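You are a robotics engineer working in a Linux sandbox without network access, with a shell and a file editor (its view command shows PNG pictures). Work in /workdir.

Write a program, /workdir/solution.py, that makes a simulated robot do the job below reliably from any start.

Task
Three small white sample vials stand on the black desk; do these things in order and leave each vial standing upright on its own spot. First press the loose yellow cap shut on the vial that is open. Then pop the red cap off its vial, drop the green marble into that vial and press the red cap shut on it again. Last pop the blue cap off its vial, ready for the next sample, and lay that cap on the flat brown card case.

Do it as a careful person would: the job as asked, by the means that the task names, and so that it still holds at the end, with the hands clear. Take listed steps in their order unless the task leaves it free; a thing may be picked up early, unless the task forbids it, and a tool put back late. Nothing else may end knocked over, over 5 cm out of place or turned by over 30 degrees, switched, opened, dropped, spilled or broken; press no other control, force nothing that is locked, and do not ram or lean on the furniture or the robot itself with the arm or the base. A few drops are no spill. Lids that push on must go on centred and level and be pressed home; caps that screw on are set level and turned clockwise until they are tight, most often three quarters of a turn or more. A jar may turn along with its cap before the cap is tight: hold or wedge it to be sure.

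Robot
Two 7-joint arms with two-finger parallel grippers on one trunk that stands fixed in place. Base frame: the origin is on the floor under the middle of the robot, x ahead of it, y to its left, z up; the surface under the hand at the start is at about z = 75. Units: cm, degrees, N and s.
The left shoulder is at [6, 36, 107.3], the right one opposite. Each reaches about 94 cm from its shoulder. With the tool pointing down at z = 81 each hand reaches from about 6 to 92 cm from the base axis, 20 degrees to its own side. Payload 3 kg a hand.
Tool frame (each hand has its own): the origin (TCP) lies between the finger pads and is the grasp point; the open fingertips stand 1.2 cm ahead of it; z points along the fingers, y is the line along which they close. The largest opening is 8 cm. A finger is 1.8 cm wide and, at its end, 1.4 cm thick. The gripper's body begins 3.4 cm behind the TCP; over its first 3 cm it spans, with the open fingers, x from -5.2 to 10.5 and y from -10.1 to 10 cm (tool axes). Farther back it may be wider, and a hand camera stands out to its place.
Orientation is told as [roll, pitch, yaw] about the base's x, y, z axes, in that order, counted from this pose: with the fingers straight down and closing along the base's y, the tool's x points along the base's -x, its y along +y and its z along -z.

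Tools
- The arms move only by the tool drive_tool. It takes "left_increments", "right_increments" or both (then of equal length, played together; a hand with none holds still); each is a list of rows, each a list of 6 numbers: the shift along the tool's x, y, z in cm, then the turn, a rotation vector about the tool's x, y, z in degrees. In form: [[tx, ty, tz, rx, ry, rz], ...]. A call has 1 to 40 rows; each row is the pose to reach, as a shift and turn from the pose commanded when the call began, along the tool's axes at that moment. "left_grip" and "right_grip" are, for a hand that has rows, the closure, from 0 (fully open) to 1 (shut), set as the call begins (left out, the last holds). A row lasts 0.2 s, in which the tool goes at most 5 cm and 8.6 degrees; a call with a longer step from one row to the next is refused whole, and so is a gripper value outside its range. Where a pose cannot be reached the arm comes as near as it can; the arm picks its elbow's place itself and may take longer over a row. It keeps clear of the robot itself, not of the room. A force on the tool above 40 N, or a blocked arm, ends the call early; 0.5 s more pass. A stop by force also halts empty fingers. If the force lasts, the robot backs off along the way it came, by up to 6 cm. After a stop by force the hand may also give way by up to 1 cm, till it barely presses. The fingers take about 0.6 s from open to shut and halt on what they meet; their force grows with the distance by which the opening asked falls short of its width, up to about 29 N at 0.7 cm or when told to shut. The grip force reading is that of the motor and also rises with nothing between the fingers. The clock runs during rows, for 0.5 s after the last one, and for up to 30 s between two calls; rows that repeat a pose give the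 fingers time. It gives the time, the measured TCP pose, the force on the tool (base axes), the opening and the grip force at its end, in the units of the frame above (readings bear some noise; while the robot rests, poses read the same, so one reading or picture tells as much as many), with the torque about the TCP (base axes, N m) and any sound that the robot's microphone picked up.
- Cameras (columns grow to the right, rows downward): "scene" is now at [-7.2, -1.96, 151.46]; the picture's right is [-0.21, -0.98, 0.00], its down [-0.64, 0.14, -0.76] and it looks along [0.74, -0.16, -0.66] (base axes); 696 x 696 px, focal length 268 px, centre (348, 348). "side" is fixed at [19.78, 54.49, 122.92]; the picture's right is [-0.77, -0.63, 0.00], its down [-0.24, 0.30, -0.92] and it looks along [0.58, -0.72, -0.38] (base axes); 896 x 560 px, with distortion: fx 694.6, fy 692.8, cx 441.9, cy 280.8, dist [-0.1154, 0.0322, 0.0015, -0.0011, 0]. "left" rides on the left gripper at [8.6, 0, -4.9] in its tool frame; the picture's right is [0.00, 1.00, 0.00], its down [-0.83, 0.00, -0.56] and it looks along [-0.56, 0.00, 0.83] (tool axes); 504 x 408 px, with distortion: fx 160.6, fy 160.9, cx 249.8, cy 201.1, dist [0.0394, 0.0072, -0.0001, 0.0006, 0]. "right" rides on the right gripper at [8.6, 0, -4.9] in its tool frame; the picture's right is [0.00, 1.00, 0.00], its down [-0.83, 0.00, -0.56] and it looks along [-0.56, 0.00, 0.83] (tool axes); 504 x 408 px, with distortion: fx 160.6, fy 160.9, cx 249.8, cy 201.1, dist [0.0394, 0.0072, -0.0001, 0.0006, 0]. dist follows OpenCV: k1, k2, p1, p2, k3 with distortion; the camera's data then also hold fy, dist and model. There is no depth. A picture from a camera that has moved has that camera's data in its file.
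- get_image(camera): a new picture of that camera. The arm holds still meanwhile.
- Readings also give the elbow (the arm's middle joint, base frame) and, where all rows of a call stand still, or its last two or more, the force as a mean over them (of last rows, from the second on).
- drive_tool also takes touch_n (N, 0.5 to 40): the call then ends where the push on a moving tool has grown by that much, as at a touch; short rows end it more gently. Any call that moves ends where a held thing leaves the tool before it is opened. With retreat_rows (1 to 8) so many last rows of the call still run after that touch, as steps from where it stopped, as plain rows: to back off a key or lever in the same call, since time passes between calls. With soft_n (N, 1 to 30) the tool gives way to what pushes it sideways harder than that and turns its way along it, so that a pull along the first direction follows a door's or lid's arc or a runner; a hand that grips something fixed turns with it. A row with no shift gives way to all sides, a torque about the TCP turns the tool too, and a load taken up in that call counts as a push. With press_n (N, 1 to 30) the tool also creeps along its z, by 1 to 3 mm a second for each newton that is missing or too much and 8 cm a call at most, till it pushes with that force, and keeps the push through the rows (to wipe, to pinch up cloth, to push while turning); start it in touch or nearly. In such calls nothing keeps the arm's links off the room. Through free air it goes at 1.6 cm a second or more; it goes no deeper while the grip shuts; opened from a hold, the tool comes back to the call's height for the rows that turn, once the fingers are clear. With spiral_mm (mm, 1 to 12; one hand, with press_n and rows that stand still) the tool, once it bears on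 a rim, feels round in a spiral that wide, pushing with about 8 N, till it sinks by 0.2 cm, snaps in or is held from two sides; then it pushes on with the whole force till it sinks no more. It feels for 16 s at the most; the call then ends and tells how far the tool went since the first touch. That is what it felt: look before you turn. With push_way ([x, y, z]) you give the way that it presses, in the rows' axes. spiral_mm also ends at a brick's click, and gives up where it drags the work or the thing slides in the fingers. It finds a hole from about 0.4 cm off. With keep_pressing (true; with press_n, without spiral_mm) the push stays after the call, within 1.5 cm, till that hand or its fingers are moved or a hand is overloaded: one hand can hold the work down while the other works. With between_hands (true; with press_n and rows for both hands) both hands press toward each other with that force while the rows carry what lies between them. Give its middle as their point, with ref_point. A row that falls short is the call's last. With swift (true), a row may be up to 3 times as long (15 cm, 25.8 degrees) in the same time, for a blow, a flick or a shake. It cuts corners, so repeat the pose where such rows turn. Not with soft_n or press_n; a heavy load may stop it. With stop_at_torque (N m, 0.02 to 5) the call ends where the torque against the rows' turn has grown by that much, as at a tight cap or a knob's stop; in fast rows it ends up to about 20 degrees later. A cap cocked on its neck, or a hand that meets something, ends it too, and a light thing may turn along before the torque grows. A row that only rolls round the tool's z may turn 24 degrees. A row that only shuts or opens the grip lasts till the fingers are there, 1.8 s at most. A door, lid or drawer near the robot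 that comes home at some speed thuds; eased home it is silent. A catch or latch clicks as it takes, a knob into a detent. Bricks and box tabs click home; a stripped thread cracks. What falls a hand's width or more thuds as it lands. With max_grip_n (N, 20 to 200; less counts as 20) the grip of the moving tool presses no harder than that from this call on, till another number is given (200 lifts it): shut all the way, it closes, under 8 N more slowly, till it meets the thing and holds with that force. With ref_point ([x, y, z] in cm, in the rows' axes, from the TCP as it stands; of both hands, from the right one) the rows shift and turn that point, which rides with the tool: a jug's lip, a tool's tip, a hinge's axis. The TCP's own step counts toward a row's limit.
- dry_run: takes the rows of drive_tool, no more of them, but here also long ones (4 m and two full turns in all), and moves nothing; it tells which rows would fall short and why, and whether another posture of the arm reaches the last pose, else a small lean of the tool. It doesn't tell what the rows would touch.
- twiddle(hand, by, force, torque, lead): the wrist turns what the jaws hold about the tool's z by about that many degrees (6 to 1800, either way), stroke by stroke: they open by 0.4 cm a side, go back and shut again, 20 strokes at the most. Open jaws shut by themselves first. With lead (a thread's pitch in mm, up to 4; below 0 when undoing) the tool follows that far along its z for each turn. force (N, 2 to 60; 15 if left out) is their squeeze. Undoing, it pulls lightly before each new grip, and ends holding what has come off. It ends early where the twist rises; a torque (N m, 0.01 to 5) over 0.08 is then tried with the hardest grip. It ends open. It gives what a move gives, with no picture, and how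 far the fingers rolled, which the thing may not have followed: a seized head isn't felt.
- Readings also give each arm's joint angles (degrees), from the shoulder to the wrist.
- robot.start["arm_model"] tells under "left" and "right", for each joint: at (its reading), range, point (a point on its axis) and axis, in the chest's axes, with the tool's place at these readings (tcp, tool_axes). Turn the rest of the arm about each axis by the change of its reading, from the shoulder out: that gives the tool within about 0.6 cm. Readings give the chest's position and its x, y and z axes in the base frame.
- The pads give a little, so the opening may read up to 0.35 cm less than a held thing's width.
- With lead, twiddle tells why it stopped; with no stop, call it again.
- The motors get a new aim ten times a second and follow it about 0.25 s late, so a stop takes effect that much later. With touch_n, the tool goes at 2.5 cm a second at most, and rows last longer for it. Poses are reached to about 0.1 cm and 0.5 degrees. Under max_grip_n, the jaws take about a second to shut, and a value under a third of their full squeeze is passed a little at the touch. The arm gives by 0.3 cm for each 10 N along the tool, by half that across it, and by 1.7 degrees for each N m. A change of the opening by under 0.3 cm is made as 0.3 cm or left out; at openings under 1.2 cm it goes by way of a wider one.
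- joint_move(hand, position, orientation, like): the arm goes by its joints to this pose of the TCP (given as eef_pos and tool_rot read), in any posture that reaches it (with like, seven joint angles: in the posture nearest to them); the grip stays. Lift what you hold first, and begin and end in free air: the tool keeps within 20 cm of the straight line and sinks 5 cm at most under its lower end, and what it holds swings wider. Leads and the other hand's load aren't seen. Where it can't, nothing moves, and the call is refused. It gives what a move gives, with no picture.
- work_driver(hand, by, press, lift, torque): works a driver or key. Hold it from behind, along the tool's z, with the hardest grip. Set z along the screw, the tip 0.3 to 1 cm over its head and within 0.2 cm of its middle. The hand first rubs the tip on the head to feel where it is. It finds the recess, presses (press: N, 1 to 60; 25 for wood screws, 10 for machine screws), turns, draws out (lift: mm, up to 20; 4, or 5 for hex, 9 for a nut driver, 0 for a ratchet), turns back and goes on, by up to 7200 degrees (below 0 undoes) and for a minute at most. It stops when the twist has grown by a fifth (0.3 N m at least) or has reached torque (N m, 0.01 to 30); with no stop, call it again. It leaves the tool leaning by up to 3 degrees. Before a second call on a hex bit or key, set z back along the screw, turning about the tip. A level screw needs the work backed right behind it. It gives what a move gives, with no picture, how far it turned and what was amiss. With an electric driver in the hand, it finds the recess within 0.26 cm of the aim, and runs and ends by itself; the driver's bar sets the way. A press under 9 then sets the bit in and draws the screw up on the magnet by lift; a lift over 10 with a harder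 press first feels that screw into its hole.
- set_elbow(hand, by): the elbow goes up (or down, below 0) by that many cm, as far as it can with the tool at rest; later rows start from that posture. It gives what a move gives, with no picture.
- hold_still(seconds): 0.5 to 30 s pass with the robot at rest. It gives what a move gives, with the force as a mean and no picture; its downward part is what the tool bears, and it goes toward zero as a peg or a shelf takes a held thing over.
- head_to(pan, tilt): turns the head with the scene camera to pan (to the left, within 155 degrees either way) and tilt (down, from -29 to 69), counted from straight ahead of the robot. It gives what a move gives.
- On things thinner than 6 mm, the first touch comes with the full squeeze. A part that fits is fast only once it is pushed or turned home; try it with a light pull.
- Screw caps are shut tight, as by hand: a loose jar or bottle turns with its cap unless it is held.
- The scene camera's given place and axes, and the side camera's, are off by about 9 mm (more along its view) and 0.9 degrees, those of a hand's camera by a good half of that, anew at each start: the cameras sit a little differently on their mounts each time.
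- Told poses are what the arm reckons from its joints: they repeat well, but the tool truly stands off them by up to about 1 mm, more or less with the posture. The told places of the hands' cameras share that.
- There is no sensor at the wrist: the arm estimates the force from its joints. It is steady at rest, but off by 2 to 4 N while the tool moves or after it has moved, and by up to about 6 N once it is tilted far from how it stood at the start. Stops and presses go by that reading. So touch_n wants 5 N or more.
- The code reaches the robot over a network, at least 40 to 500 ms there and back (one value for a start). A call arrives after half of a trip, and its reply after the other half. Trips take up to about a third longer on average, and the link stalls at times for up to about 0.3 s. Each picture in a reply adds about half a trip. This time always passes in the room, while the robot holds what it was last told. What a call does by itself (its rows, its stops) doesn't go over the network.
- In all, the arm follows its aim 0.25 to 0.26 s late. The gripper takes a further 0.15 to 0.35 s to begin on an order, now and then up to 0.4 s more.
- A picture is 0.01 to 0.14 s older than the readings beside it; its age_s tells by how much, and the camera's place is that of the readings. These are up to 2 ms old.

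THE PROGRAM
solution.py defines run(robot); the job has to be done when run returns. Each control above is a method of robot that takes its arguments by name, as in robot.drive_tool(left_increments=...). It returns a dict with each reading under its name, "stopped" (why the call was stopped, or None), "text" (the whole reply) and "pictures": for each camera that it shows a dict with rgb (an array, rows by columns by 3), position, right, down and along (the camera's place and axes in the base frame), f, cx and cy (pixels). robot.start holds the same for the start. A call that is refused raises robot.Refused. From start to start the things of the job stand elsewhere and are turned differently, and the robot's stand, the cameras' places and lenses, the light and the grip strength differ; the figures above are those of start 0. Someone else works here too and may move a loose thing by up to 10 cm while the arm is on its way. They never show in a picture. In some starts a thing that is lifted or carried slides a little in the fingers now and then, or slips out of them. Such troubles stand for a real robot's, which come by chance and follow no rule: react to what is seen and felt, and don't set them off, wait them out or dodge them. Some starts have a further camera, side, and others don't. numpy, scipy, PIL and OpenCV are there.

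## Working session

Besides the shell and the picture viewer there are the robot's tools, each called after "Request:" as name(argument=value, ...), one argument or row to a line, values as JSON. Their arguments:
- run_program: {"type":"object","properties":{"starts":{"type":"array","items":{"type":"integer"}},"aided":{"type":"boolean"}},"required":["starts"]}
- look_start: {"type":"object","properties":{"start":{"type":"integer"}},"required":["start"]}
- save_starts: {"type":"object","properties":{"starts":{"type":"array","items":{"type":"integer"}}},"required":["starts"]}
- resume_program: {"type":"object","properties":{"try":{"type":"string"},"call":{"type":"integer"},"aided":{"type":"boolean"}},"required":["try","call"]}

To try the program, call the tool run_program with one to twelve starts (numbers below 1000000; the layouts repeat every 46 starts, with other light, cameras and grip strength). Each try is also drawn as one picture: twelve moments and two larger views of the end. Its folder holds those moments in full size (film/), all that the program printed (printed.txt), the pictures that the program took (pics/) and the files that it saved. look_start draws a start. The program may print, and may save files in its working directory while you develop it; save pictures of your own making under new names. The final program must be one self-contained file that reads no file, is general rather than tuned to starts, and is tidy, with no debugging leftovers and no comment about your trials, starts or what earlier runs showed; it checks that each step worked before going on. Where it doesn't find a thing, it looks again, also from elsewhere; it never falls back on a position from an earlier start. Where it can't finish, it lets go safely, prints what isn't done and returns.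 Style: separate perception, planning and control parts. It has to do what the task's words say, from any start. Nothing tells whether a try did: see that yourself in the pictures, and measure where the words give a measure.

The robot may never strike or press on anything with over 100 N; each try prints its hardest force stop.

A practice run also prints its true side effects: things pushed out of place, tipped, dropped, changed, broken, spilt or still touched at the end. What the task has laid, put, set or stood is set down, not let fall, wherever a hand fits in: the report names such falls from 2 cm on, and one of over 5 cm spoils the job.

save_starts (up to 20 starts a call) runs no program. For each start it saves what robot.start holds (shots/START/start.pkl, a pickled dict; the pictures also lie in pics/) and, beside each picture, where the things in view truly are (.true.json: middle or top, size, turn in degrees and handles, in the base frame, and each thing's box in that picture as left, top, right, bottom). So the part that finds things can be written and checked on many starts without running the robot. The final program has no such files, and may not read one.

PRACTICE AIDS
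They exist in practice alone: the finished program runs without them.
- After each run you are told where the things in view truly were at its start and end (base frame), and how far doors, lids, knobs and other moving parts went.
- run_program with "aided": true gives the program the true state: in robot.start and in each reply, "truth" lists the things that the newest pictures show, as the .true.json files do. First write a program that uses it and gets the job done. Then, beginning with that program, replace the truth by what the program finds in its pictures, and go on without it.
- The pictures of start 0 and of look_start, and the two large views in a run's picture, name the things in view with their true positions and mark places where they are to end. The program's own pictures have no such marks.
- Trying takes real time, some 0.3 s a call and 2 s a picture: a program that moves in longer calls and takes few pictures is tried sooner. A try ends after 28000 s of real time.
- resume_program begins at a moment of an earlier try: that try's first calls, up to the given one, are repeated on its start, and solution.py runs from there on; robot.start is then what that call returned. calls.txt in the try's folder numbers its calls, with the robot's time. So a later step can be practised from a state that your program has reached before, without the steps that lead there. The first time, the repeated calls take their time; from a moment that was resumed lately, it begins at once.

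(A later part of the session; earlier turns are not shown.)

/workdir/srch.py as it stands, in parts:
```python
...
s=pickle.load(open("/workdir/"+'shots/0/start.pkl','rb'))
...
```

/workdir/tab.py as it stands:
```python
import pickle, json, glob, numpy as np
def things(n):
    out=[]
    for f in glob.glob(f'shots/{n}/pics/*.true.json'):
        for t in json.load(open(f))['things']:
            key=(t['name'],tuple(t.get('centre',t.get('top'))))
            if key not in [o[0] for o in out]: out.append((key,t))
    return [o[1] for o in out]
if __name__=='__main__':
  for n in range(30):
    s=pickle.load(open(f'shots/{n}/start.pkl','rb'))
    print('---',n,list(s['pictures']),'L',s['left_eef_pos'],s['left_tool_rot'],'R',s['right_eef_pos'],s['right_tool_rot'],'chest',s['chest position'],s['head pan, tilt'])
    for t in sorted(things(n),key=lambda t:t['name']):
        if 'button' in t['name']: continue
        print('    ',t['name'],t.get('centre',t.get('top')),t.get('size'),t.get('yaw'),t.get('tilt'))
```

```bash
cd /workdir && rm -rf src_bak4 && cp -r src src_bak4 && cat src/p1_body.py src/p2_vision.py
```

```text
# ======================================================================================
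# The robot's body
# ======================================================================================

Pose = namedtuple("Pose", "position rotation")
Box = namedtuple("Box", "centre half axes")

TOOL_DOWN = np.diag([-1.0, 1.0, -1.0])
FULL_OPENING = 8.0
CAMERA_SEAT = np.array([8.6, 0.0, -4.9])    # in the tool frame
CAMERA_AXES = np.array([[0.0, -0.826, -0.563], [1.0, 0.0, 0.0], [0.0, -0.563, 0.826]])
SIGHT_LINE = np.array([-0.42, 0.0, 0.91])   # a direction in the tool frame that the camera sees well
CORNERS = np.array(list(itertools.product((-1, 1), repeat=3)))


def other(hand):
    return HANDS[1 - HANDS.index(hand)]


def turn(vector):
    """Rotation matrix of a rotation vector in degrees."""
    return Rotation.from_rotvec(vector, degrees=True).as_matrix()


def heading(azimuth):
    """Level unit vector(s) at an azimuth."""
    angle = np.radians(azimuth)
    return np.stack([np.cos(angle), np.sin(angle), np.zeros_like(angle)], axis=-1)


def attitude(facing, lean):
    """Tool rotation(s) with the camera toward an azimuth. A positive lean brings the camera on top."""
    ahead, angle = heading(facing), np.radians(lean)[..., None]
    x, z = ahead * np.cos(angle) + UP * np.sin(angle), ahead * np.sin(angle) - UP * np.cos(angle)
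    return np.stack([x, np.cross(z, x), z], axis=-1)


def ahead_of(rotation):
    """The level direction that the hand faces."""
    return np.cross(UP, rotation[..., 1])


def azimuth_of(vector):
    return np.degrees(np.arctan2(vector[..., 1], vector[..., 0]))


def lean_of(rotation):
    return np.degrees(np.arcsin(rotation[..., 2, 0]))


def shifted(pose, shift):
    return Pose(pose.position + shift, pose.rotation)


def between(start, end, step, twist):
    """Poses on the straight way from start (left out) to end, at most step cm and twist degrees apart."""
    shift = end.position - start.position
    spin = Rotation.from_matrix(start.rotation.T @ end.rotation).as_rotvec(degrees=True)
    count = int(np.ceil(max(np.linalg.norm(shift) / step, np.linalg.norm(spin) / twist, 1)))
    return [Pose(start.position + part * shift, start.rotation @ turn(part * spin))
            for part in np.arange(1, count + 1) / count]


def box(centre, half, pitch=0.0):
    return Box(np.array(centre, float), np.array(half, float), turn([0, pitch, 0]))


PALM = [
    box((0, 0, -4.3), (1.85, 10.1, 0.9)),
    box((0, 0, -6.1), (2.2, 10.1, 0.9)),
    box((0, 0, -8.0), (2.6, 10.1, 1.0)),
    box((0, 0, -10.1), (3.1, 10.1, 1.1)),
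    box((-4.0, 0, -6.7), (1.2, 2.2, 1.9)),        # housing on the back of the hand
    box((9.5, 0, -7.2), (1.3, 1.4, 1.35), -34),   # camera
    box((5.4, 0, -8.7), (3.3, 0.6, 0.6), -22),    # camera stalk
    box((0, 0, -14.0), (4.4, 4.4, 3.0)),          # last link of the arm
    box((0, 0, -13.2), (3.0, 9.5, 2.2)),
]


def shanks(opening):
    return [box((0, side * (opening / 2 + 1.55), -2.1), (1.05, 1.05, 1.3)) for side in (-1, 1)]


def pads(opening):
    return [box((0, side * (opening / 2 + 0.7), 0.25), (0.88, 0.7, 0.9)) for side in (-1, 1)]


def hand_boxes(opening):
    """The shape of a hand in its tool frame."""
    return PALM + shanks(opening) + pads(opening)


def tip_drop(lean):
    """How far the fingertips' lowest point lies under the TCP when the hand leans."""
    angle = np.radians(np.abs(lean))
    return 1.2 * np.cos(angle) + 0.9 * np.sin(angle) - 0.08 * np.sin(2 * angle)


def box_corners(boxes):
    return np.vstack([(CORNERS * part.half) @ part.axes.T + part.centre for part in boxes])


def box_edges(boxes, spacing=1.0):
    """Points along the edges of the boxes."""
    points = []
    for part in boxes:
        ticks = [np.linspace(-half, half, int(2 * half / spacing) + 2) for half in part.half]
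        grid = np.stack(np.meshgrid(*ticks), axis=-1).reshape(-1, 3)
        on_edge = np.isclose(np.abs(grid), part.half).sum(axis=1) >= 2
        points.append(grid[on_edge] @ part.axes.T + part.centre)
    return np.vstack(points)


def box_distance(boxes, points):
    """Signed distance of each point from the nearest box."""
    nearest = np.inf
    for part in boxes:
        outside = np.abs((points - part.centre) @ part.axes) - part.half
        distance = np.linalg.norm(np.maximum(outside, 0), axis=-1) + np.minimum(outside.max(axis=-1), 0)
        nearest = np.minimum(nearest, distance)
    return nearest


class Arm:
    """Kinematics of one arm. All methods take a batch of postures or poses."""

    LINK_RADII = np.array([5.2, 5.3, 3.5, 4.5, 6.2, 6.2, 6.5, 4.8, 4.6, 4.8])
    REACHING = np.array([0.0, 30.0, 0.0, 90.0, 0.0, 60.0, 0.0])
    LEVER = 20.0

    def __init__(self, start, hand):
        model, chest = start["arm_model"][hand], np.array(start["chest position"])
        self.zero = np.array(model["at"])
        self.low, self.high = np.array(model["range"]).T
        self.points = np.array(model["point"]) + chest
        self.axes = np.array(model["axis"])
        self.axes /= np.linalg.norm(self.axes, axis=1, keepdims=True)
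        self.tool = Pose(np.array(model["tcp"]) + chest,
                         Rotation.from_matrix(np.array(model["tool_axes"]).T).as_matrix())
        self.shoulder = self.points[0]
        self.span = np.linalg.norm(np.diff(self.points[[0, 3, 4]], axis=0), axis=1).sum()
        self.inward = -np.sign(self.shoulder[1])

    def forward(self, joints):
        """The tool's poses, and a point and the direction of every joint axis."""
        rotation = np.tile(np.eye(3), (len(joints), 1, 1))
        offset = np.zeros((len(joints), 3))
        points, axes = [], []
        for point, axis, angle in zip(self.points, self.axes, np.radians(joints - self.zero).T):
            points.append(rotation @ point + offset)
            axes.append(rotation @ axis)
            skew = np.cross(np.eye(3), axis)
            rotation = rotation @ (np.eye(3) + np.multiply.outer(np.sin(angle), skew)
                                   + np.multiply.outer(1 - np.cos(angle), skew @ skew))
            offset = points[-1] - rotation @ point
        tool = Pose(rotation @ self.tool.position + offset, rotation @ self.tool.rotation)
        return tool, np.stack(points, axis=1), np.stack(axes, axis=1)

    def pose(self, joints):
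        """The tool's pose for a single posture."""
        tool = self.forward(joints[None])[0]
        return Pose(tool.position[0], tool.rotation[0])

    def refine(self, poses, joints, steps, free_roll=False):
        """Inverse kinematics from the given postures, keeping the elbow's swivel: joints and what they miss by."""
        low, high, swivel = self.low + 3, self.high - 3, joints[:, 2]
        if free_roll:
            low[6], high[6] = -np.inf, np.inf
        for step in range(steps + 1):
            tool, points, axes = self.forward(joints)
            twist = Rotation.from_matrix(poses.rotation @ tool.rotation.transpose(0, 2, 1)).as_rotvec()
            error = np.hstack([poses.position - tool.position, self.LEVER * twist])
            miss = np.linalg.norm(error, axis=1)
            if step == steps:
                return joints, miss
            effect = np.concatenate([np.cross(axes, tool.position[:, None] - points), self.LEVER * axes], axis=2)
            drift = np.zeros_like(joints)
            if step < steps / 2:
                drift[:, 2] = 0.3 * np.radians(swivel - joints[:, 2])
            system = effect.transpose(0, 2, 1) @ effect + (0.1 + 2 * miss)[:, None, None] * np.eye(6)
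            wanted = error - np.einsum("nji,nj->ni", effect, drift)
            change = np.degrees(drift + (effect @ np.linalg.solve(system, wanted[..., None]))[..., 0])
            change *= 20 / np.maximum(20, np.abs(change).max(axis=1, keepdims=True))
            joints = np.clip(joints + change, low, high)

    def solve(self, poses, swivel=0.0):
        """Natural postures for the poses, with the elbow up or swivelled aside, and what they miss by."""
        joints = np.tile(self.REACHING, (len(poses.position), 1))
        joints[:, 2] = swivel
        joints = self.refine(poses, joints, 24, free_roll=True)[0]
        joints[:, 2] = swivel
        middle = (self.low[6] + self.high[6]) / 2
        joints[:, 6] = (joints[:, 6] - middle + 180) % 360 - 180 + middle
        return self.refine(poses, joints, 24)

    def links(self, joints):
        """Centres of the balls (LINK_RADII) that cover the forearm and the wrist."""
        tool, points, axes = self.forward(joints)
        elbow, wrist, fingers = points[:, 3], points[:, 4], tool.rotation[:, :, 2]
        forearm = axes[:, 4] * np.sign(np.sum(axes[:, 4] * (wrist - elbow), axis=1, keepdims=True))
        side = axes[:, 5] * self.inward
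        knuckle = tool.position + fingers * np.sum((wrist - tool.position) * fingers, axis=1, keepdims=True)
        return np.stack([wrist, wrist + 8 * side, wrist - 9 * forearm + 9 * side, wrist - 16 * forearm + 5 * side,
                         wrist - 22 * forearm, wrist - 30 * forearm, elbow,
                         knuckle, knuckle - 4 * fingers, (wrist + knuckle) / 2], axis=1)

    def strain(self, joints):
        """Cost of each posture from its nearness to the arm's full stretch and to the ends of its joints' ranges."""
        stretch = self.span - np.linalg.norm(self.forward(joints)[1][:, 4] - self.shoulder, axis=1)
        play = np.minimum(joints - self.low, self.high - joints).min(axis=1)
        return 6 * np.exp(-stretch / 0.6) + 4 * np.exp(-play / 6)


# ======================================================================================
# Perception
# ======================================================================================

# ---- pictures ----

def mounted(told, mount):
    """A camera's true pose from its told one and its mount's error: a shift, then a rotation vector."""
    return Pose(told.position + told.rotation @ mount[:3], told.rotation @ turn(mount[3:]))


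def hit_plane(origins, rays, height):
    """Where falling rays reach a height."""
    return origins + rays * ((height - origins[..., 2]) / np.minimum(rays[..., 2], -1e-3))[..., None]


class View:
    """A picture and the geometry of its camera."""

    def __init__(self, source, picture, mount):
        self.source = source
        self.rgb = picture["rgb"].astype(np.float32)
        self.told = Pose(picture["position"], np.column_stack([picture["right"], picture["down"], picture["along"]]))
        self.camera = mounted(self.told, mount)
        self.focus = np.array([picture["f"], picture.get("fy", picture["f"])])
        self.centre = np.array([picture["cx"], picture["cy"]])
        self.distortion = picture.get("dist", np.zeros(5))

    def distort(self, slopes):
        (k1, k2, p1, p2, k3), x, y = self.distortion, slopes[..., 0], slopes[..., 1]
        square = np.minimum(x * x + y * y, 5.0)
        radial = 1 + square * (k1 + square * (k2 + square * k3))
        return np.stack([x * radial + 2 * p1 * x * y + p2 * (square + 2 * x * x),
                         y * radial + 2 * p2 * x * y + p1 * (square + 2 * y * y)], axis=-1)

    def project(self, points):
        local = (points - self.camera.position) @ self.camera.rotation
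        slopes = np.where(local[..., 2:] > 0, local[..., :2] / np.maximum(local[..., 2:], 1e-3), 9.0)
        return self.distort(np.clip(slopes, -9, 9)) * self.focus + self.centre

    def on_plane(self, pixel, height):
        """The point at a height that the pixel shows."""
        wanted = slopes = (pixel - self.centre) / self.focus
        for _ in range(10):
            slopes = slopes + 0.7 * (wanted - self.distort(slopes))
        return hit_plane(self.camera.position, self.camera.rotation @ np.append(slopes, 1.0), height)

    def resolution(self, point):
        """The size of a pixel at a point."""
        return np.linalg.norm(point - self.camera.position) / self.focus[0]


def sample(image, pixels):
    """A one-channel image's values at the pixels; NaN outside it."""
    return map_coordinates(image, pixels.reshape(-1, 2).T[::-1], order=1, cval=np.nan).reshape(pixels.shape[:-1])


# ---- coloured things, by their outlines ----

HUES = {"yellow cap": 51.0, "red cap": -1.0, "blue cap": 219.0, "marble": 124.0}
NORMALS = heading(np.arange(0.0, 360.0, 10.0))[:, :2]
CIRCLE = heading(np.arange(0.0, 360.0, 15.0))
OUTLINES = {    # points on the surfaces, about the centres
    "cap": np.vstack([CIRCLE * radius + UP * height for radius, height in ((1.26, -0.45), (1.28, 0.3), (1.15, 0.45))]),
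    "marble": np.vstack([0.8 * (CIRCLE * np.cos(angle) + UP * np.sin(angle)) for angle in np.linspace(-1.5, 1.5, 13)]),
}

Finding = namedtuple("Finding", "centre merit yaw", defaults=[None])


def chroma(rgb, hue):
    """The colours' strength along a hue and across it."""
    angles = np.radians(hue - np.array([0, 120, 240], np.float32))
    return rgb @ np.cos(angles), rgb @ np.sin(angles)


def hue_mask(rgb, hue, spread, saturation):
    along, across = chroma(rgb, hue)
    return ((along > saturation * rgb.max(axis=-1) + 2.5) & (np.abs(across) < spread * along + 1.5)).astype(np.uint8)


def patches(view, hue):
    """For each patch of the hue, how far it extends in the picture along each of the NORMALS.

    A thing tints what is round it and has shaded sides, so patches are cut out at several strengths of colour.
    """
    smooth = cv2.GaussianBlur(view.rgb, (0, 0), 0.7)
    mask, strength, found = hue_mask(smooth, hue, 0.3, 0.2), chroma(smooth, hue)[0], []
    for least in (0, 7, 14, 28):
        for border in cv2.findContours(mask & (strength > least), cv2.RETR_EXTERNAL, cv2.CHAIN_APPROX_NONE)[0]:
            if 8 <= cv2.contourArea(border) <= 12000:
                extents = sharp_extents(strength, border[:, 0].astype(float))
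                if all(np.abs(extents - known).max() > 0.7 for known in found):
                    found.append(extents)
    return found


def sharp_extents(strength, border):
    """A patch's extents to a fraction of a pixel: where its colour fades fastest near its rough border."""
    reach = border @ NORMALS.T
    nearness = np.exp(3 * (reach - reach.max(axis=0)))
    tips = nearness.T @ border / nearness.sum(axis=0)[:, None]
    offsets = np.arange(-2.5, 2.6, 0.25)
    profiles = np.nan_to_num(sample(strength, tips[:, None] + offsets[:, None] * NORMALS[:, None]))
    fading = np.maximum(profiles[:, :-1] - profiles[:, 1:], 1e-3) ** 2
    return np.sum(tips * NORMALS, axis=1) + fading @ (offsets[:-1] + 0.125) / fading.sum(axis=1)


def patch_centre(extents):
    return 2 * extents @ NORMALS / len(NORMALS)


def fit_outline(view, extents, outline, height):
    """Fit a shape whose centre is at a known height to a patch, part of which may be hidden.

    The merit is the share of the shape's outline that the patch bears out, less where the patch overflows it.
    """
    pixel = patch_centre(extents)
    design = np.column_stack([NORMALS, np.ones(len(NORMALS))])
    for leeway in (4.0, 2.0, 1.5, 1.0, 1.0, 1.0):
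        expected = (view.project(view.on_plane(pixel, height) + outline) @ NORMALS.T).max(axis=0)
        tolerance, excess = 0.3 + 0.025 * expected.mean(), extents - expected
        weights = 1 / (1 + (np.minimum(excess, 0) / (leeway * tolerance)) ** 2)
        step = np.linalg.lstsq(np.vstack([design * weights[:, None], [0, 0, 2]]), np.append(excess * weights, 0),
                               rcond=None)[0]
        pixel = pixel + step[:2]
    errors = (excess - NORMALS @ step[:2] - np.clip(step[2], -tolerance, tolerance)) / tolerance
    return Finding(view.on_plane(pixel, height), np.mean(np.exp(-errors ** 2 / 4) - (errors > 3)))


def find_coloured(view, name, rests):
    """Every way in which a patch could show the thing. A rest is a height of its centre, its outline and its yaw."""
    findings = []
    for extents in patches(view, HUES[name]):
        for height, outline, yaw in rests:
            radius = extents.mean() * view.resolution(view.on_plane(patch_centre(extents), height))
            if 0.4 < radius / shape_of(name).radius < 2.0:
                findings.append(fit_outline(view, extents, outline, height)._replace(yaw=yaw))
    return findings


def green_inside(view, mouth):
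    """Whether something green lies in the vial with this mouth, judged against the white of its rim."""
    smooth = cv2.GaussianBlur(view.rgb, (0, 0), 1.0)
    greenness = (smooth[..., 1] - (smooth[..., 0] + smooth[..., 2]) / 2) / (smooth.mean(axis=2) + 8)
    *inside, rim = sample(greenness, view.project(mouth + np.multiply.outer([0.25, 0.5, 0.75, RIM_RADIUS], CIRCLE)))
    return np.percentile(inside, 88) - np.median(rim) > 0.12


# ---- the card case and the mouth of a vial, by the contrast along their edges ----

RIM_RADIUS = 1.1


def own_hand_mask(view):
    """Where the picture of a hand's camera shows that hand, with its fingers wide open."""
    mask = np.zeros(view.rgb.shape[:2], np.uint8)
    rotation = view.told.rotation @ CAMERA_AXES.T
    for part in PALM[:2] + shanks(FULL_OPENING) + pads(FULL_OPENING):
        points = (box_edges([part._replace(half=part.half + 0.3)]) - CAMERA_SEAT) @ rotation.T + view.told.position
        cv2.fillConvexPoly(mask, cv2.convexHull(np.clip(view.project(points), -2000, 2000).astype(np.int32)), 1)
    return mask > 0


def top_view(view, image, points):
    """What an image shows at the points of a level plane; NaN where it sees them at a shallow angle or not at all."""
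    sight = view.camera.position - points
    return np.where(sight[..., 2] > 0.5 * np.linalg.norm(sight, axis=-1), sample(image, view.project(points)), np.nan)


def match_templates(images, contrast, around, reach, cell, templates):
    """Slide templates over the level plane round a point; tells the points tried and each template's merit at each.

    A template is a list of probes, each the offsets of a point that should be bright and of two that should be
    darker. The merit nears 1 when all probes find differences well above the contrast, in every image that shows
    them; it is less where most of the images do not.
    """
    margin, size = int(np.abs(templates).max() / cell) + 2, 2 * int(reach / cell) + 1
    ticks = cell * (np.arange(size + 2 * margin) - size // 2 - margin)
    points = around + np.stack(np.meshgrid(ticks, ticks, [0.0], indexing="ij"), axis=-1)[:, :, 0]
    plans = np.array([top_view(view, image, points) for view, image in images]) / contrast
    merits = np.zeros((len(templates), size, size), np.float32)
    for merit, probes in zip(merits, np.rint(templates[..., :2] / cell).astype(int) + margin):
        for probe in probes:
            bright, *flanks = (plans[:, i:i + size, j:j + size] for i, j in probe)
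            votes = np.tanh(bright - np.maximum(*flanks))
            merit += np.nansum(votes, axis=0) / np.maximum(np.isfinite(votes).sum(axis=0), len(plans) / 2) / len(probes)
    return points[margin:-margin, margin:-margin].reshape(-1, 3), merits.reshape(len(templates), -1)


def rim_template(flank):
    return (CIRCLE[:, None] * (RIM_RADIUS + np.array([[0.0], [-flank], [flank]])))[None]


def find_rim(view, around, reach):
    """The best finding of an open vial, by the bright ring of its mouth, round a point at the height of that."""
    images = [(view, np.log(cv2.GaussianBlur(view.rgb.mean(axis=2), (0, 0), 0.5) + 8))]
    flank = np.clip(2.2 * view.resolution(around), 0.25, 0.5)
    points, merits = match_templates(images, 0.08, around, reach, 0.12, rim_template(flank))
    finer, sharpness = match_templates(images, 3.0, points[merits.argmax()], 0.4, 0.02, rim_template(0.7 * flank))
    return Finding(finer[sharpness.argmax()] - UP * SHAPES["vial"].height / 2, merits.max())


def card_templates(yaws):
    sides = [(sign * np.eye(3)[axis], np.eye(3)[1 - axis]) for axis in (0, 1) for sign in (-1, 1)]
    probes = np.array([[(normal + step * along) * CARD_SIZE / 2 + normal * flank for flank in (-0.55, 0.65, 1.1)]
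                       for normal, along in sides for step in np.linspace(-0.8, 0.8, 7)])
    return np.array([probes @ turn([0, 0, yaw]).T for yaw in yaws])


def warmth(view):
    smooth = cv2.GaussianBlur(view.rgb, (0, 0), 1.2)
    return np.clip((smooth[..., 0] - smooth[..., 2]) / (smooth.mean(axis=2) + 8), -0.3, 0.7)


def find_card(views, around, reach):
    """The best finding of the card case, a rectangle of a warmer colour than the desk, round a point at its height."""
    images = [(view, np.where(own_hand_mask(view), np.nan, warmth(view))) for view in views]
    yaws = np.arange(0.0, 180.0, 10.0)
    points, merits = match_templates(images, 0.04, around, reach, 0.3, card_templates(yaws))
    template, index = np.unravel_index(merits.argmax(), merits.shape)
    yaws = yaws[template] + np.arange(-12.0, 12.1, 2.0)
    points, sharpness = match_templates(images, 0.15, points[index], 0.9, 0.1, card_templates(yaws))
    weights = softmax(sharpness / 0.01)
    return Finding(weights.sum(axis=0) @ points, merits.max(), weights.sum(axis=1) @ yaws)


def card_merit(view, centre, yaw):
    """How well one picture bears out that the card case lies as given."""
    return match_templates([(view, warmth(view))], 0.04, centre, 0.4, 0.15, card_templates([yaw]))[1].max()


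# ---- tall things, by their colour from many sides ----

def tablet_mask(view, slack):
    """1 where the picture shows the blue of the tablet and its stand, widened by some pixels; dim mirrorings are 0."""
    smooth = cv2.GaussianBlur(view.rgb, (0, 0), 1.0)
    mask = hue_mask(smooth, 208.0, 0.45, 0.35) & (chroma(smooth, 208.0)[0] > 0.07 * np.percentile(smooth, 97))
    return cv2.dilate(mask, np.ones((2 * slack + 1,) * 2, np.uint8)).astype(np.float32)


def carve_tablet(views, middle, height):
    """Points on the hull of the tablet: of the space over the desk that looks blue from wherever it is seen.

    A picture counts against a place only where it is bright enough to tell, or else half.
    """
    cell = 0.8
    ticks = [np.arange(-48.0, 48.1, cell)] * 2 + [np.arange(0.6, height, cell)]
    cells = np.indices([len(tick) for tick in ticks]).reshape(3, -1).T
    points, ayes, noes = middle + np.column_stack(combinations(*ticks)), np.zeros(len(cells)), np.zeros(len(cells))
    for view in views:
        if view.source in HANDS:
            pixels = view.project(points)
            blue = sample(np.where(own_hand_mask(view), np.nan, tablet_mask(view, 1)), pixels)
            dark = sample(view.rgb.max(axis=2), pixels) < 0.12 * np.percentile(view.rgb, 97)
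            ayes, noes = ayes + (blue >= 0.1), noes + (blue < 0.1) * np.where(dark, 0.5, 1.0)
            cells, points, ayes, noes = (values[noes < 1] for values in (cells, points, ayes, noes))
    for view in views:
        if view.source not in HANDS:
            ayes += 2 * (sample(tablet_mask(view, 3), view.project(points)) > 0.1)
    solid = ayes >= 4 + 6 * noes
    grid = np.zeros([len(tick) for tick in ticks], bool)
    grid[tuple(cells[solid].T)] = True
    parts = label(binary_dilation(grid, iterations=2))[0][tuple(cells[solid].T)]
    bodies = [points[solid][parts == part] for part in np.unique(parts)]
    return np.vstack([np.zeros((0, 3))] + [hull_points(body, 1.5) for body in bodies
                                           if len(body) > 100 and np.ptp(body[:, 2]) > 2 * SHAPES["vial"].height])


def hull_points(points, spacing):
    """Evenly spread points on the convex hull of the given ones, its corners first."""
    hull = ConvexHull(points, qhull_options="QJ")
    shares = np.array([(a, b, 1 - a - b) for a, b in itertools.product(np.linspace(0, 1, 21), repeat=2) if a + b <= 1])
    spread = np.vstack([points[hull.vertices], (shares @ points[hull.simplices]).reshape(-1, 3)])
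    return spread[np.unique(spread // spacing, axis=0, return_index=True)[1]]
```

View /workdir/runs/017_start27/film.png

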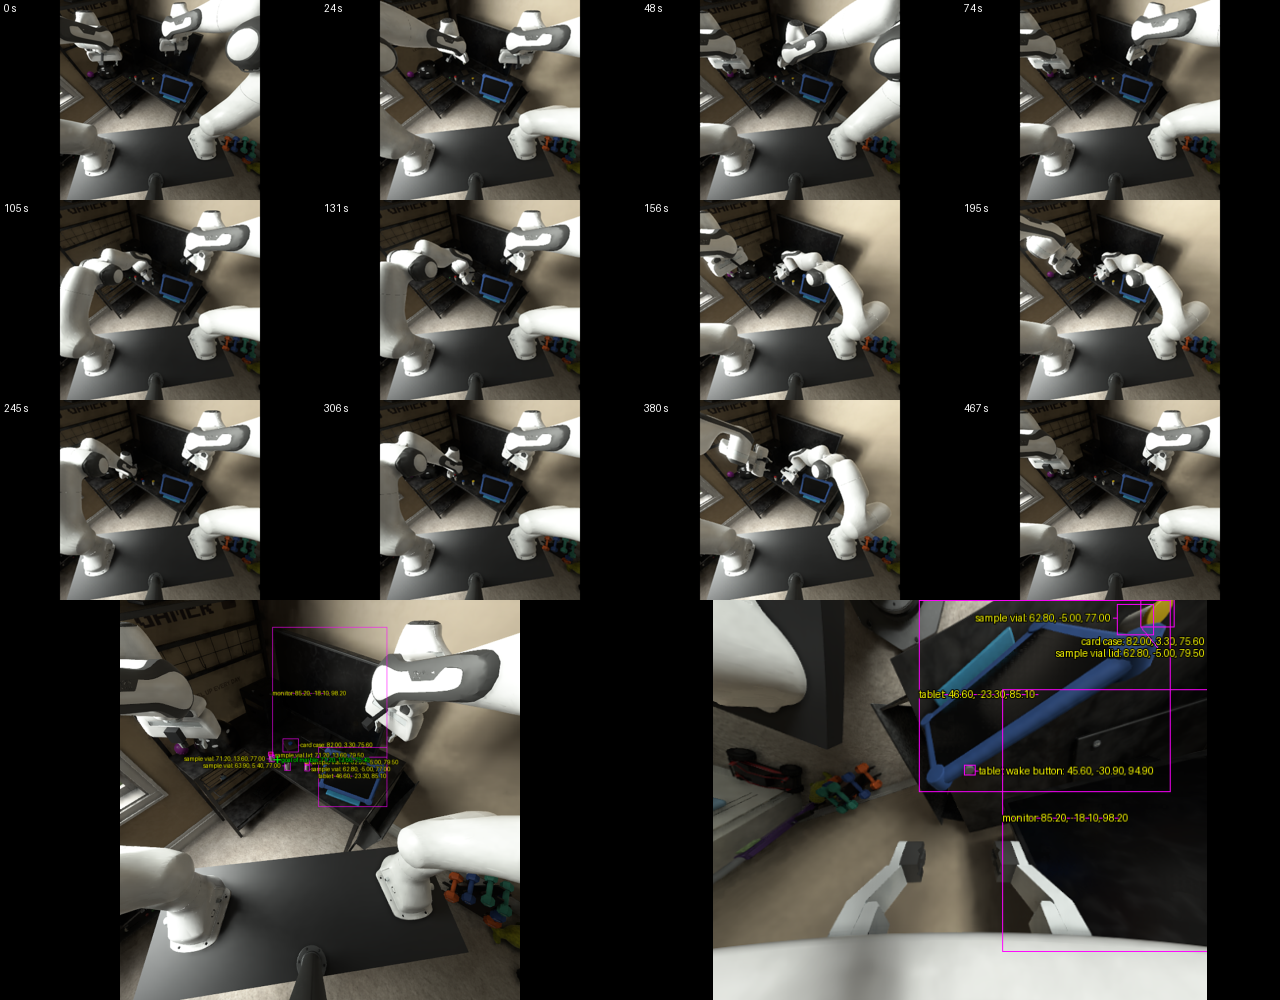

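```bash
cd /workdir && ls runs/017_start27 runs/017_start27/film; ls runs/017_start27/pics | tail -12; f=$(ls runs/017_start27/pics/*.json | tail -1); echo $f; cat $f | head -c 1500; echo; sed -n '/^23[0-9] /,$p' runs/017_start27/trace.txt | cut -c1-210
```

```text
runs/017_start27:
calls.txt
film
film.png
look000.pkl
look001.pkl
look002.pkl
look003.pkl
look004.pkl
look005.pkl
look006.pkl
look007.pkl
look008.pkl
look009.pkl
look010.pkl
look011.pkl
look012.pkl
look013.pkl
look014.pkl
look015.pkl
look016.pkl
look017.pkl
look018.pkl
look019.pkl
look020.pkl
look021.pkl
look022.pkl
look023.pkl
look024.pkl
look025.pkl
look026.pkl
look027.pkl
look028.pkl
look029.pkl
look030.pkl
look031.pkl
look032.pkl
look033.pkl
look034.pkl
look035.pkl
look036.pkl
look037.pkl
look038.pkl
look039.pkl
look040.pkl
look041.pkl
look042.pkl
look043.pkl
look044.pkl
look045.pkl
look046.pkl
look047.pkl
look048.pkl
look049.pkl
look050.pkl
pics
printed.txt
solution.py
start.pkl
trace.txt

runs/017_start27/film:
00_0s.png
01_24s.png
02_48s.png
03_74s.png
04_105s.png
05_131s.png
06_156s.png
07_195s.png
08_245s.png
09_306s.png
10_380s.png
11_467s.png
290_left.json
290_left.png
292_left.json
292_left.png
297_left.json
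297_left.png
300_left.json
300_left.png
306_left.json
306_left.png
309_left.json
309_left.png
runs/017_start27/pics/309_left.json
{"position": [69.21, 9.02, 111.99], "right": [-0.3894, -0.9211, 0.0027], "down": [-0.9184, 0.3884, 0.0747], "along": [-0.07, 0.0266, -0.9972], "f": 160.6, "cx": 249.8, "cy": 201.1, "fy": 160.9, "dist": [0.0394, 0.0072, -0.0001, 0.0006, 0], "model": "radial", "age_s": 0.122}
230 383.3 open_vial/park/go/travel ('l', [43.98, 31.06, 109.29], [1.1, -2.6, 1.2], 4.42, 0.0) [-1  0  1  0  0  0  0]
231 384.5 open_vial/back_out/move ('r', [64.2, 4.94, 82.84], [1.3, 1.7, 0.2], 2.4, 32.2) [20 58  2 74 64 78 48]
232 397.3 open_vial/set_down/carry/go/glide ('r', [69.58, 3.28, 82.9], [0.3, 1.2, -0.4], 2.4, 31.8) [22 52  0 85 80 55 52]
233 400.3 open_vial/set_down/carry/go/glide ('r', [74.98, 1.7, 82.9], [0.0, 1.5, -0.7], 2.4, 32.2) [25 52  1 84 94 31 59]
234 402.7 open_vial/set_down/carry/go/glide ('r', [79.07, 0.58, 82.84], [-0.6, 2.9, 0.0], 0.0, 24.6) [30 58  0 74 96 14 73] stopped in row 9 (right hand): the held thing left the tool; the commanded pose is now
235 404.5 recover/free_fingers/grip ('r', [79.07, 0.6, 82.84], [-0.2, 2.9, -0.5], 4.4, 0.0) [30 58  0 74 97 14 72]
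236 <module>/recover/spied/look image 43 right
    blue cap [76.61 -0.54 75.45] card [81.92  3.13 75.6 ] red cap [71.18 13.68 79.45]
237 410.2 lay_on_card/pick/park/go/travel ('r', [72.91, -2.26, 94.84], [2.0, 2.4, 0.8], 4.4, 0.0) [-1  0  1  0 -1  0  0]
238 411.9 lay_on_card/pick/park/go/travel ('r', [62.96, -7.37, 102.88], [-0.2, 1.4, 0.4], 4.4, 0.0) [-2  0  2  0  0  0  0]
239 413.8 lay_on_card/pick/park/go/travel ('r', [59.92, -9.97, 111.21], [1.5, 1.7, 0.7], 4.4, 0.1) [ 2  0 -2  0  0  0  0]
240 415.5 lay_on_card/pick/park/go/travel ('r', [52.63, -17.49, 113.31], [0.1, 2.6, 0.1], 4.4, 0.1) [-1  0  1  0  0  0  0]
241 417.2 lay_on_card/pick/park/go/travel ('r', [44.01, -30.98, 113.38], [1.4, 1.0, 0.4], 4.4, 0.0) [-1  0  1  0  1  0 -1]
242 418.3 lay_on_card/pick/park/go/travel ('r', [43.96, -30.96, 109.33], [1.3, 0.9, 0.2], 4.4, 0.0) [-1  0  1  0  1  0  0]
243 420.7 lay_on_card/pick/approach/go/travel ('l', [54.57, 23.56, 107.56], [0.1, -1.6, 0.3], 4.42, 0.1) [-3  0  3  0  1  0 -1]
244 423.0 lay_on_card/pick/approach/go/travel ('l', [60.54, 7.65, 103.05], [0.4, -1.0, 0.8], 4.42, 0.0) [-1  0  1  0  0  0  0]
245 424.6 lay_on_card/pick/approach/go/travel ('l', [70.29, 2.43, 94.94], [-0.8, -3.3, 1.2], 4.42, 0.0) [-1  0  1  0 -1  0  0]
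246 426.3 lay_on_card/pick/approach/go/travel ('l', [76.55, -0.59, 82.98], [1.6, -1.9, 0.2], 4.42, 0.1) [0 0 0 0 0 0 0]
247 lay_on_card/pick/approach/drift/spied/look image 44 left
    blue cap [76.56 -0.61 75.45] card [81.92  3.13 75.6 ]
248 429.9 lay_on_card/pick/approach/ease/move ('l', [76.52, -0.62, 78.5], [0.0, -4.0, 2.3], 4.42, 0.0) [ 31  61   0  71 -56  40 -80]
249 lay_on_card/pick/approach/drift/spied/look image 45 left
    blue cap [76.6  -0.58 75.45] card [81.92  3.13 75.6 ]
250 432.4 lay_on_card/pick/approach/ease/move ('l', [76.54, -0.61, 76.56], [0.3, -2.6, 1.7], 4.42, 0.0) [ 32  64   0  69 -57  39 -79]
251 lay_on_card/pick/approach/drift/spied/look image 46 left
    blue cap [76.58 -0.59 75.45] card [81.92  3.13 75.6 ]
252 434.6 lay_on_card/pick/clasp/grip ('l', [76.54, -0.61, 76.56], [0.6, -2.6, 1.7], 2.4, 32.4) [ 32  64   0  69 -57  39 -79]
253 435.7 lay_on_card/pick/back_out/move ('l', [76.54, -0.64, 79.08], [2.8, -2.4, 1.8], 2.4, 31.6) [ 31  61   0  71 -56  40 -80]
254 445.9 lay_on_card/set_down/carry/go/glide ('l', [78.27, 2.79, 80.41], [2.2, -2.3, -0.9], 2.4, 31.9) [ 28  56  -6  80 -72  18 -82]
255 lay_on_card/set_down/carry/drift/spied/look image 47 left
    card [81.92  3.13 75.6 ] load [-0.66 -0.06  0.92]
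256 448.3 lay_on_card/set_down/carry/move ('l', [81.76, 3.12, 80.38], [0.6, -3.7, -1.0], 2.38, 31.7) [ 25  62  -2  70 -67  20 -90]
257 449.9 lay_on_card/set_down/carry/ease/move ('l', [81.78, 3.06, 78.67], [1.4, -2.4, -0.6], 2.38, 32.4) [ 25  64  -3  69 -67  20 -90]
258 lay_on_card/set_down/carry/spied/look image 48 left
    card [81.92  3.13 75.6 ] load [-0.66 -0.09  0.87]
259 451.7 lay_on_card/set_down/carry/ease/move ('l', [81.77, 3.06, 78.03], [2.9, -3.2, 3.3], 2.38, 32.1) [ 25  65  -3  68 -68  20 -89]
260 452.7 lay_on_card/set_down/touch_down/move ('l', [81.81, 3.03, 77.93], [0.3, -3.1, 7.8], 2.38, 31.5) [ 25  65  -3  68 -68  20 -89]
261 453.7 lay_on_card/set_down/touch_down/move ('l', [81.81, 3.01, 77.94], [1.9, -4.5, 2.2], 2.38, 32.0) [ 25  65  -3  68 -67  20 -89]
262 455.3 lay_on_card/set_down/let_go/grip ('l', [81.8, 3.03, 77.95], [2.3, -4.8, 0.7], 4.58, 0.0) [ 25  65  -3  68 -67  20 -89]
263 457.1 lay_on_card/set_down/let_go/back_out/move ('l', [78.31, 2.65, 80.41], [1.0, -2.5, 0.9], 4.58, 0.0) [ 29  56  -6  79 -72  18 -82]
264 lay_on_card/set_down/let_go/spied/look image 49 left
    blue cap [81.94  3.11 76.65] card [81.92  3.13 75.6 ]
265 460.4 inspect/look_from/go/travel ('l', [73.55, 5.88, 94.08], [0.3, -4.0, -0.1], 4.58, 0.0) [ 1  0 -1  0  1  0  0]
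266 462.5 inspect/look_from/go/travel ('l', [64.59, 10.94, 103.43], [0.8, -3.1, 1.0], 4.58, 0.1) [-2  0  2  0 -1  0  1]
267 inspect/look_from/spied/look image 50 left
    blue cap [81.97  3.11 76.65] blue vial [63.87  5.45 77.  ] card [81.92  3.13 75.6 ] red cap [71.18 13.64 79.45] yellow cap [62.79 -5.   79.45]
268 464.9 park_both/park/go/travel ('l', [60.87, 12.48, 113.41], [-0.1, -3.0, 1.6], 4.58, 0.1) [0 0 0 0 0 0 0]
269 466.8 park_both/park/go/travel ('l', [44.01, 31.06, 109.3], [1.2, -2.6, 2.2], 4.58, 0.1) [ 2  0 -2  0 -1  0  1]
```

```bash
cd /workdir && cat > forces.py <<'E'
import glob,re,sys,ast
import numpy as np
for r in sorted(glob.glob('runs/01[3-9]*')+glob.glob('runs/0[2-9]*')):
    try: L=open(r+'/trace.txt').read().split('\n')
    except: continue
    out=[]; seq=[]; prev=None
    for l in L:
        T=[ast.literal_eval(t) for t in re.findall(r"\('[lr]', \[[^\]]*\], \[[^\]]*\], [\d.]+, [-\d.]+\)",l)]
        if 'strain' in l:
            if not seq: seq=[prev]
            seq.append((T,l))
        else:
            if seq:
                kind='pop' if 'pop' in seq[1][1] else 'snap'; heard=any('heard' in s[1] for s in seq[1:])
                f=np.array([[t[2][2] for t in s[0]] for s in seq[1:]]); 
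                out.append(f"{kind}{'' if heard else '-FAIL'} {np.abs(f-f[0]).max(axis=0).round(0)} n{len(f)} g{seq[1][0][-1][4]:.0f}")
            seq=[]
            if T: prev=(T,l)
    if out: print(r[5:],' | '.join(out))
E
python forces.py; sed -n 1,89p mock.py
```

```text
013_start6 snap [10.] n6 g38 | pop [10.  9.] n6 g39 | snap [21.] n9 g39 | pop [9. 8.] n5 g38
013_start7 snap [11.] n6 g36 | pop [11. 10.] n6 g36 | snap [15.] n7 g36 | pop [9. 6.] n5 g36
013_start8 snap [15.] n7 g34 | pop [3. 2.] n3 g34 | snap [12.] n6 g34 | pop [6. 6.] n4 g34
013_start9 snap [12.] n6 g40 | pop [11. 10.] n5 g40 | snap [18.] n9 g40 | pop [8. 8.] n5 g40
014_start10 snap [12.] n6 g44 | pop [5. 5.] n4 g44 | snap [14.] n7 g43 | pop [10.  7.] n5 g44
014_start11 snap [10.] n5 g34 | pop [ 8. 10.] n5 g34 | snap [15.] n8 g34 | pop [11. 11.] n6 g34
014_start12 snap [20.] n8 g31
014_start13 snap [18.] n7 g30 | pop [16. 13.] n7 g30 | snap [15.] n8 g30 | pop [5. 6.] n4 g30
014_start14 snap [19.] n7 g34 | pop [14. 15.] n7 g34 | snap [18.] n9 g34 | pop [ 9. 10.] n6 g34
014_start15 snap [16.] n7 g35 | pop [10.  9.] n6 g35 | snap [18.] n9 g36 | pop [11.  9.] n5 g35
014_start16 snap [15.] n7 g39 | pop [5. 4.] n5 g39 | snap [6.] n4 g39 | pop [10.  9.] n5 g39
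014_start17 snap [15.] n6 g36 | pop [10.  8.] n5 g36 | snap [6.] n4 g33 | pop [9. 7.] n5 g36
014_start18 snap [18.] n7 g34 | pop [6. 5.] n3 g34 | snap [10.] n6 g34 | pop [9. 8.] n5 g34
014_start19 snap [17.] n7 g33 | pop [13. 13.] n7 g33 | snap [18.] n9 g33 | pop [10.  7.] n5 g33
014_start20 snap [12.] n5 g34 | pop [11. 10.] n6 g34
014_start21 snap [13.] n6 g28 | pop [8. 7.] n5 g28 | snap [14.] n7 g27 | pop [8. 6.] n5 g28
015_start12 snap [16.] n7 g32 | pop [10. 10.] n6 g32 | snap [17.] n8 g31 | pop [9. 5.] n4 g31
015_start13 snap [16.] n7 g30 | pop [13. 11.] n6 g30
015_start18 snap [16.] n7 g34 | pop [6. 4.] n4 g33 | snap [10.] n6 g34 | pop [8. 7.] n5 g34
015_start20 snap [11.] n6 g34 | pop [13. 11.] n6 g34 | snap [15.] n7 g34 | pop [10.  9.] n5 g34
015_start22 snap [20.] n8 g37 | pop [6. 6.] n4 g37 | snap [12.] n6 g38 | pop [14. 12.] n6 g38
015_start23 snap [16.] n7 g35 | pop [5. 4.] n4 g35 | snap [10.] n6 g35 | pop [12. 14.] n7 g35
015_start24 snap [14.] n6 g36 | pop [12.  8.] n6 g36 | snap [18.] n8 g36 | pop [12. 12.] n6 g36
015_start25 snap [10.] n5 g33 | pop [14. 14.] n7 g33 | snap [17.] n8 g33 | pop [10. 11.] n6 g33
015_start26 snap [10.] n5 g33 | pop [8. 6.] n5 g34 | snap [13.] n7 g33 | pop [10. 10.] n5 g33
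015_start27 snap [18.] n8 g32 | pop [15. 10.] n7 g32 | snap-FAIL [27.] n16 g32
015_start28 snap [16.] n8 g32 | pop [7. 5.] n5 g32 | snap [14.] n7 g32 | pop [7. 6.] n5 g32
015_start29 snap [14.] n7 g30 | pop [16. 12.] n7 g30 | snap [18.] n8 g30 | pop [4. 3.] n4 g29
017_start0 snap [18.] n8 g29 | pop [11.  9.] n6 g29 | snap [19.] n9 g29 | pop [7. 7.] n4 g29
017_start11 snap [13.] n6 g34 | pop [13. 14.] n7 g34 | snap [17.] n9 g34 | pop [9. 9.] n5 g35
017_start13 snap [20.] n8 g30 | pop [13.  9.] n6 g30 | snap [20.] n9 g30 | pop [6. 5.] n4 g30
017_start17 snap [13.] n6 g36 | pop [8. 6.] n5 g36 | snap [14.] n8 g36 | pop [4. 5.] n4 g36
017_start25 snap [12.] n6 g33 | pop [15. 12.] n7 g32 | snap [20.] n9 g33 | pop [10. 10.] n6 g33
017_start27 snap [21.] n8 g32 | pop [13. 10.] n6 g32 | snap [14.] n7 g32 | pop [12. 12.] n6 g32
017_start3 snap [16.] n7 g33 | pop [7. 8.] n5 g33 | snap [14.] n8 g33 | pop [10.  8.] n5 g33
017_start5 snap [22.] n8 g36 | pop [6. 5.] n4 g36 | snap [16.] n8 g36 | pop [8. 6.] n4 g36
"""offline mock robot: python mock.py module start... ; checks clearances against true furniture"""
import sys, pickle, importlib, numpy as np, os, time
from scipy.spatial.transform import Rotation as Rot
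from tab import things
import srch
S=importlib.import_module(sys.argv[1])
class Refused(Exception): pass
class Mock:
    Refused=Refused
    def __init__(s,n,rng=None):
        st=pickle.load(open(f'/workdir/shots/{n}/start.pkl','rb')); T=things(n)
        tab=[t for t in T if t['name']=='tablet'][0]; s.tab=tab; off=np.array(tab['centre'][:2])-[50.1,-26.8]; o=np.r_[off,0]
        s.big,s.desk=srch.env(off)
        s.p={'red vial':np.array([75,9.9,77])+o,'blue vial':np.array([67.5,1.8,77])+o,'yellow vial':np.array([66.5,-8.5,77])+o,'yellow cap':np.array([75,-8.5,75.45])+o}
        for c in('red','blue'): s.p[c+' cap']=s.p[c+' vial']+[0,0,2.45]
        s.p['marble']=np.array([t for t in T if t['name']=='marble'][0]['centre']); card=[t for t in T if t['name']=='card case'][0]; s.card=np.array(card['centre']); s.yaw=card['yaw']
        if rng is not None:
            u=np.array([.7071,.7071,0]); v=np.array([.7071,-.7071,0])
            def spot(r,z):
                while True:
                    p=np.array([rng.uniform(62,92),rng.uniform(-20,22),z]); q=p-o
                    if not(41.2+r+2<q@v<64 and q@u<78-r): continue
                    if min(np.hypot(p[0]-6,p[1]-y) for y in(36,-36))>89: continue
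                    if min(np.linalg.norm((p-c)[:2]) for c in s.p.values())>r+2.5 and np.linalg.norm((p-tab['centre'])[:2])>19+r: return p
            s.p.pop('marble'); s.card=spot(5.5,75.6); s.yaw=rng.uniform(-180,180)
            while True:
                m=spot(1,75.8)
                if np.linalg.norm(m-s.card)>7.5: break
            s.p['marble']=m
        s.arms={h:S.Arm(st,h) for h in S.HANDS}; s.q={h:np.array(st[h+'_joint angles']) for h in S.HANDS}
        s.cmd={h:s.arms[h].pose(s.q[h]) for h in S.HANDS}; s.act=dict(s.cmd); s.w={h:8. for h in S.HANDS}; s.held={h:None for h in S.HANDS}
        s.shut={'red','blue'}; s.t=0; s.F={h:0 for h in S.HANDS}; s.sound=''; s.worst={}; s.notes=[]
        s.start=dict(st,**s.reply()); s.start['pictures']=dict(truth=s.truth()); s.shell=S.box_edges(S.hand_boxes(4.),1.2); s.palm=S.box_edges(S.PALM,1.2)
    def truth(s):
        return [dict(name='marble' if n=='marble' else 'sample vial' if 'vial' in n else 'sample vial lid',centre=list(p)) for n,p in s.p.items()]+[dict(name='card case',centre=list(s.card),yaw=s.yaw),s.tab]
    def reply(s):
        r=dict(stopped=None,text=s.sound,t=round(s.t,1)); s.sound=''
        for h in S.HANDS:
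            r.update({h+'_eef_pos':s.act[h].position.round(2).tolist(),h+'_tool_rot':Rot.from_matrix(s.act[h].rotation@S.TOOL_DOWN).as_euler('xyz',degrees=True).tolist(),h+'_width':s.w[h],h+'_ft_force':[0,0,round(s.F[h],1)],h+'_grip_force':0,h+'_joint angles':s.q[h].tolist()})
        return r
    def check(s,h,Q):
        import inspect
        a=s.arms[h]; P=a.forward(Q)[0]; L=a.links(Q); H=s.shell@P.rotation.transpose(0,2,1)+P.position[:,None]
        where=[f.function for f in inspect.stack() if f.function in('survey','close_vial','open_vial','drop_marble','lay_on_card','park','recover','set_down','go','inspect','find')]
        for n,B in(('tablet',s.big[:2]),('helmet',s.big[2:3]),('monitor',s.big[3:])):
            f=(lambda X:np.linalg.norm(X-B[0][0]+[0,0,5.4],axis=-1)-12.2) if n=='helmet' else (lambda X:srch.sdf(B,X))
            g=min(f(H).min(),(f(L)-a.LINK_RADII).min())
            if g<s.worst.get(n,[99])[0]: s.worst[n]=(round(float(g),1),h[0],'/'.join(where[::-1]),round(s.t,1))
    def exact(s,h,pose,q):
        a=s.arms[h]; tool,pts,ax=a.forward(q); e=np.r_[pose.position-tool.position[0],20*Rot.from_matrix(pose.rotation@tool.rotation[0].T).as_rotvec()]
        J=np.hstack([np.cross(ax[0],tool.position[0]-pts[0]),20*ax[0]]).T
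        return np.clip(q+np.degrees(J.T@np.linalg.solve(J@J.T+.3*np.eye(6),e)),a.low,a.high),[np.linalg.norm(e)]
    def carry(s,h):
        if s.held[h]: n,c=s.held[h]; s.p[n]=s.act[h].position+s.act[h].rotation@c
    def joint_move(s,hand,position,orientation,like):
        pose=S.Pose(np.array(position),Rot.from_euler('xyz',orientation,degrees=True).as_matrix()@S.TOOL_DOWN)
        q=np.array(like)[None]
        for _ in range(4): q,miss=s.exact(hand,pose,q)
        if miss[0]>0.3: raise Refused(f'unreachable {miss}')
        s.check(hand,np.linspace(s.q[hand],q[0],8)); s.t+=1+np.abs(q[0]-s.q[hand]).max()/40; s.q[hand]=q[0]; s.cmd[hand]=s.act[hand]=pose; s.carry(hand); return s.reply()
    def drive_tool(s,**k):
        for h in S.HANDS:
            if h+'_increments' not in k: continue
            rows=np.array(k[h+'_increments']); assert len(rows)<=40; c=s.cmd[h]; c0=c.rotation; s.t+=.5+.2*len(rows); Q=[]
            for r in rows:
                pose=S.Pose(c.position+c.rotation@r[:3],c.rotation@S.turn(r[3:]))
                q,miss=s.arms[h].refine(S.Pose(pose.position[None],pose.rotation[None]),s.q[h][None],4); s.q[h]=q[0]; Q.append(q[0])
            if miss[0]>0.2: s.notes.append(f'miss {miss[0]:.1f}')
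            s.check(h,np.array(Q)); s.cmd[h]=s.act[h]=pose; s.F[h]=0
            if h+'_grip' in k:
                w=8*(1-k[h+'_grip']); s.w[h]=w
                if w<0.1:
                    n=min(s.p,key=lambda n:np.linalg.norm(s.p[n]-pose.position+[0,0,.9]))
                    if np.linalg.norm(s.p[n]-pose.position)<1.5: s.w[h]=2*S.shape_of(n).radius-.15; s.held[h]=(n,(s.p[n]-pose.position)@pose.rotation) if 'vial' not in n else None
                elif s.held[h]:
                    n=s.held[h][0]; s.held[h]=None
                    if n=='marble' and np.linalg.norm((s.p[n]-s.p['red vial'])[:2])<.4: s.p[n]=s.p['red vial']-[0,0,.8]
            if s.held[h] and 'cap' in s.held[h][0]:
                n,c=s.held[h]; col=n.split()[0]; d=pose.position+pose.rotation@c-s.p[col+' vial']-[0,0,2.45]
                if np.linalg.norm(d[:2])<.4 and (d[2]<0 or col in s.shut):
                    s.F[h]=-20*d[2]; s.act[h]=S.shifted(pose,[0,0,-d[2]])
                    if col in s.shut and d[2]>.8: s.shut.remove(col); s.sound='heard: pop'; s.F[h]=0; s.act[h]=pose
                    elif col not in s.shut and d[2]<-.9: s.shut.add(col); s.sound='heard: snap'
            if s.held[h] and 'cap' in s.held[h][0]:
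                c=s.act[h].position+s.act[h].rotation@s.held[h][1]; on=all(np.abs((c-s.card)@S.turn([0,0,s.yaw]))[:2]<[3.3,4.5]); lean=S.lean_of(pose.rotation)
                low=min(c[2]-.45,pose.position[2]-S.tip_drop(lean))-75-1.2*on
                if low<0: s.act[h]=S.shifted(pose,[0,0,-low])
            s.carry(h)
        return s.reply()
```

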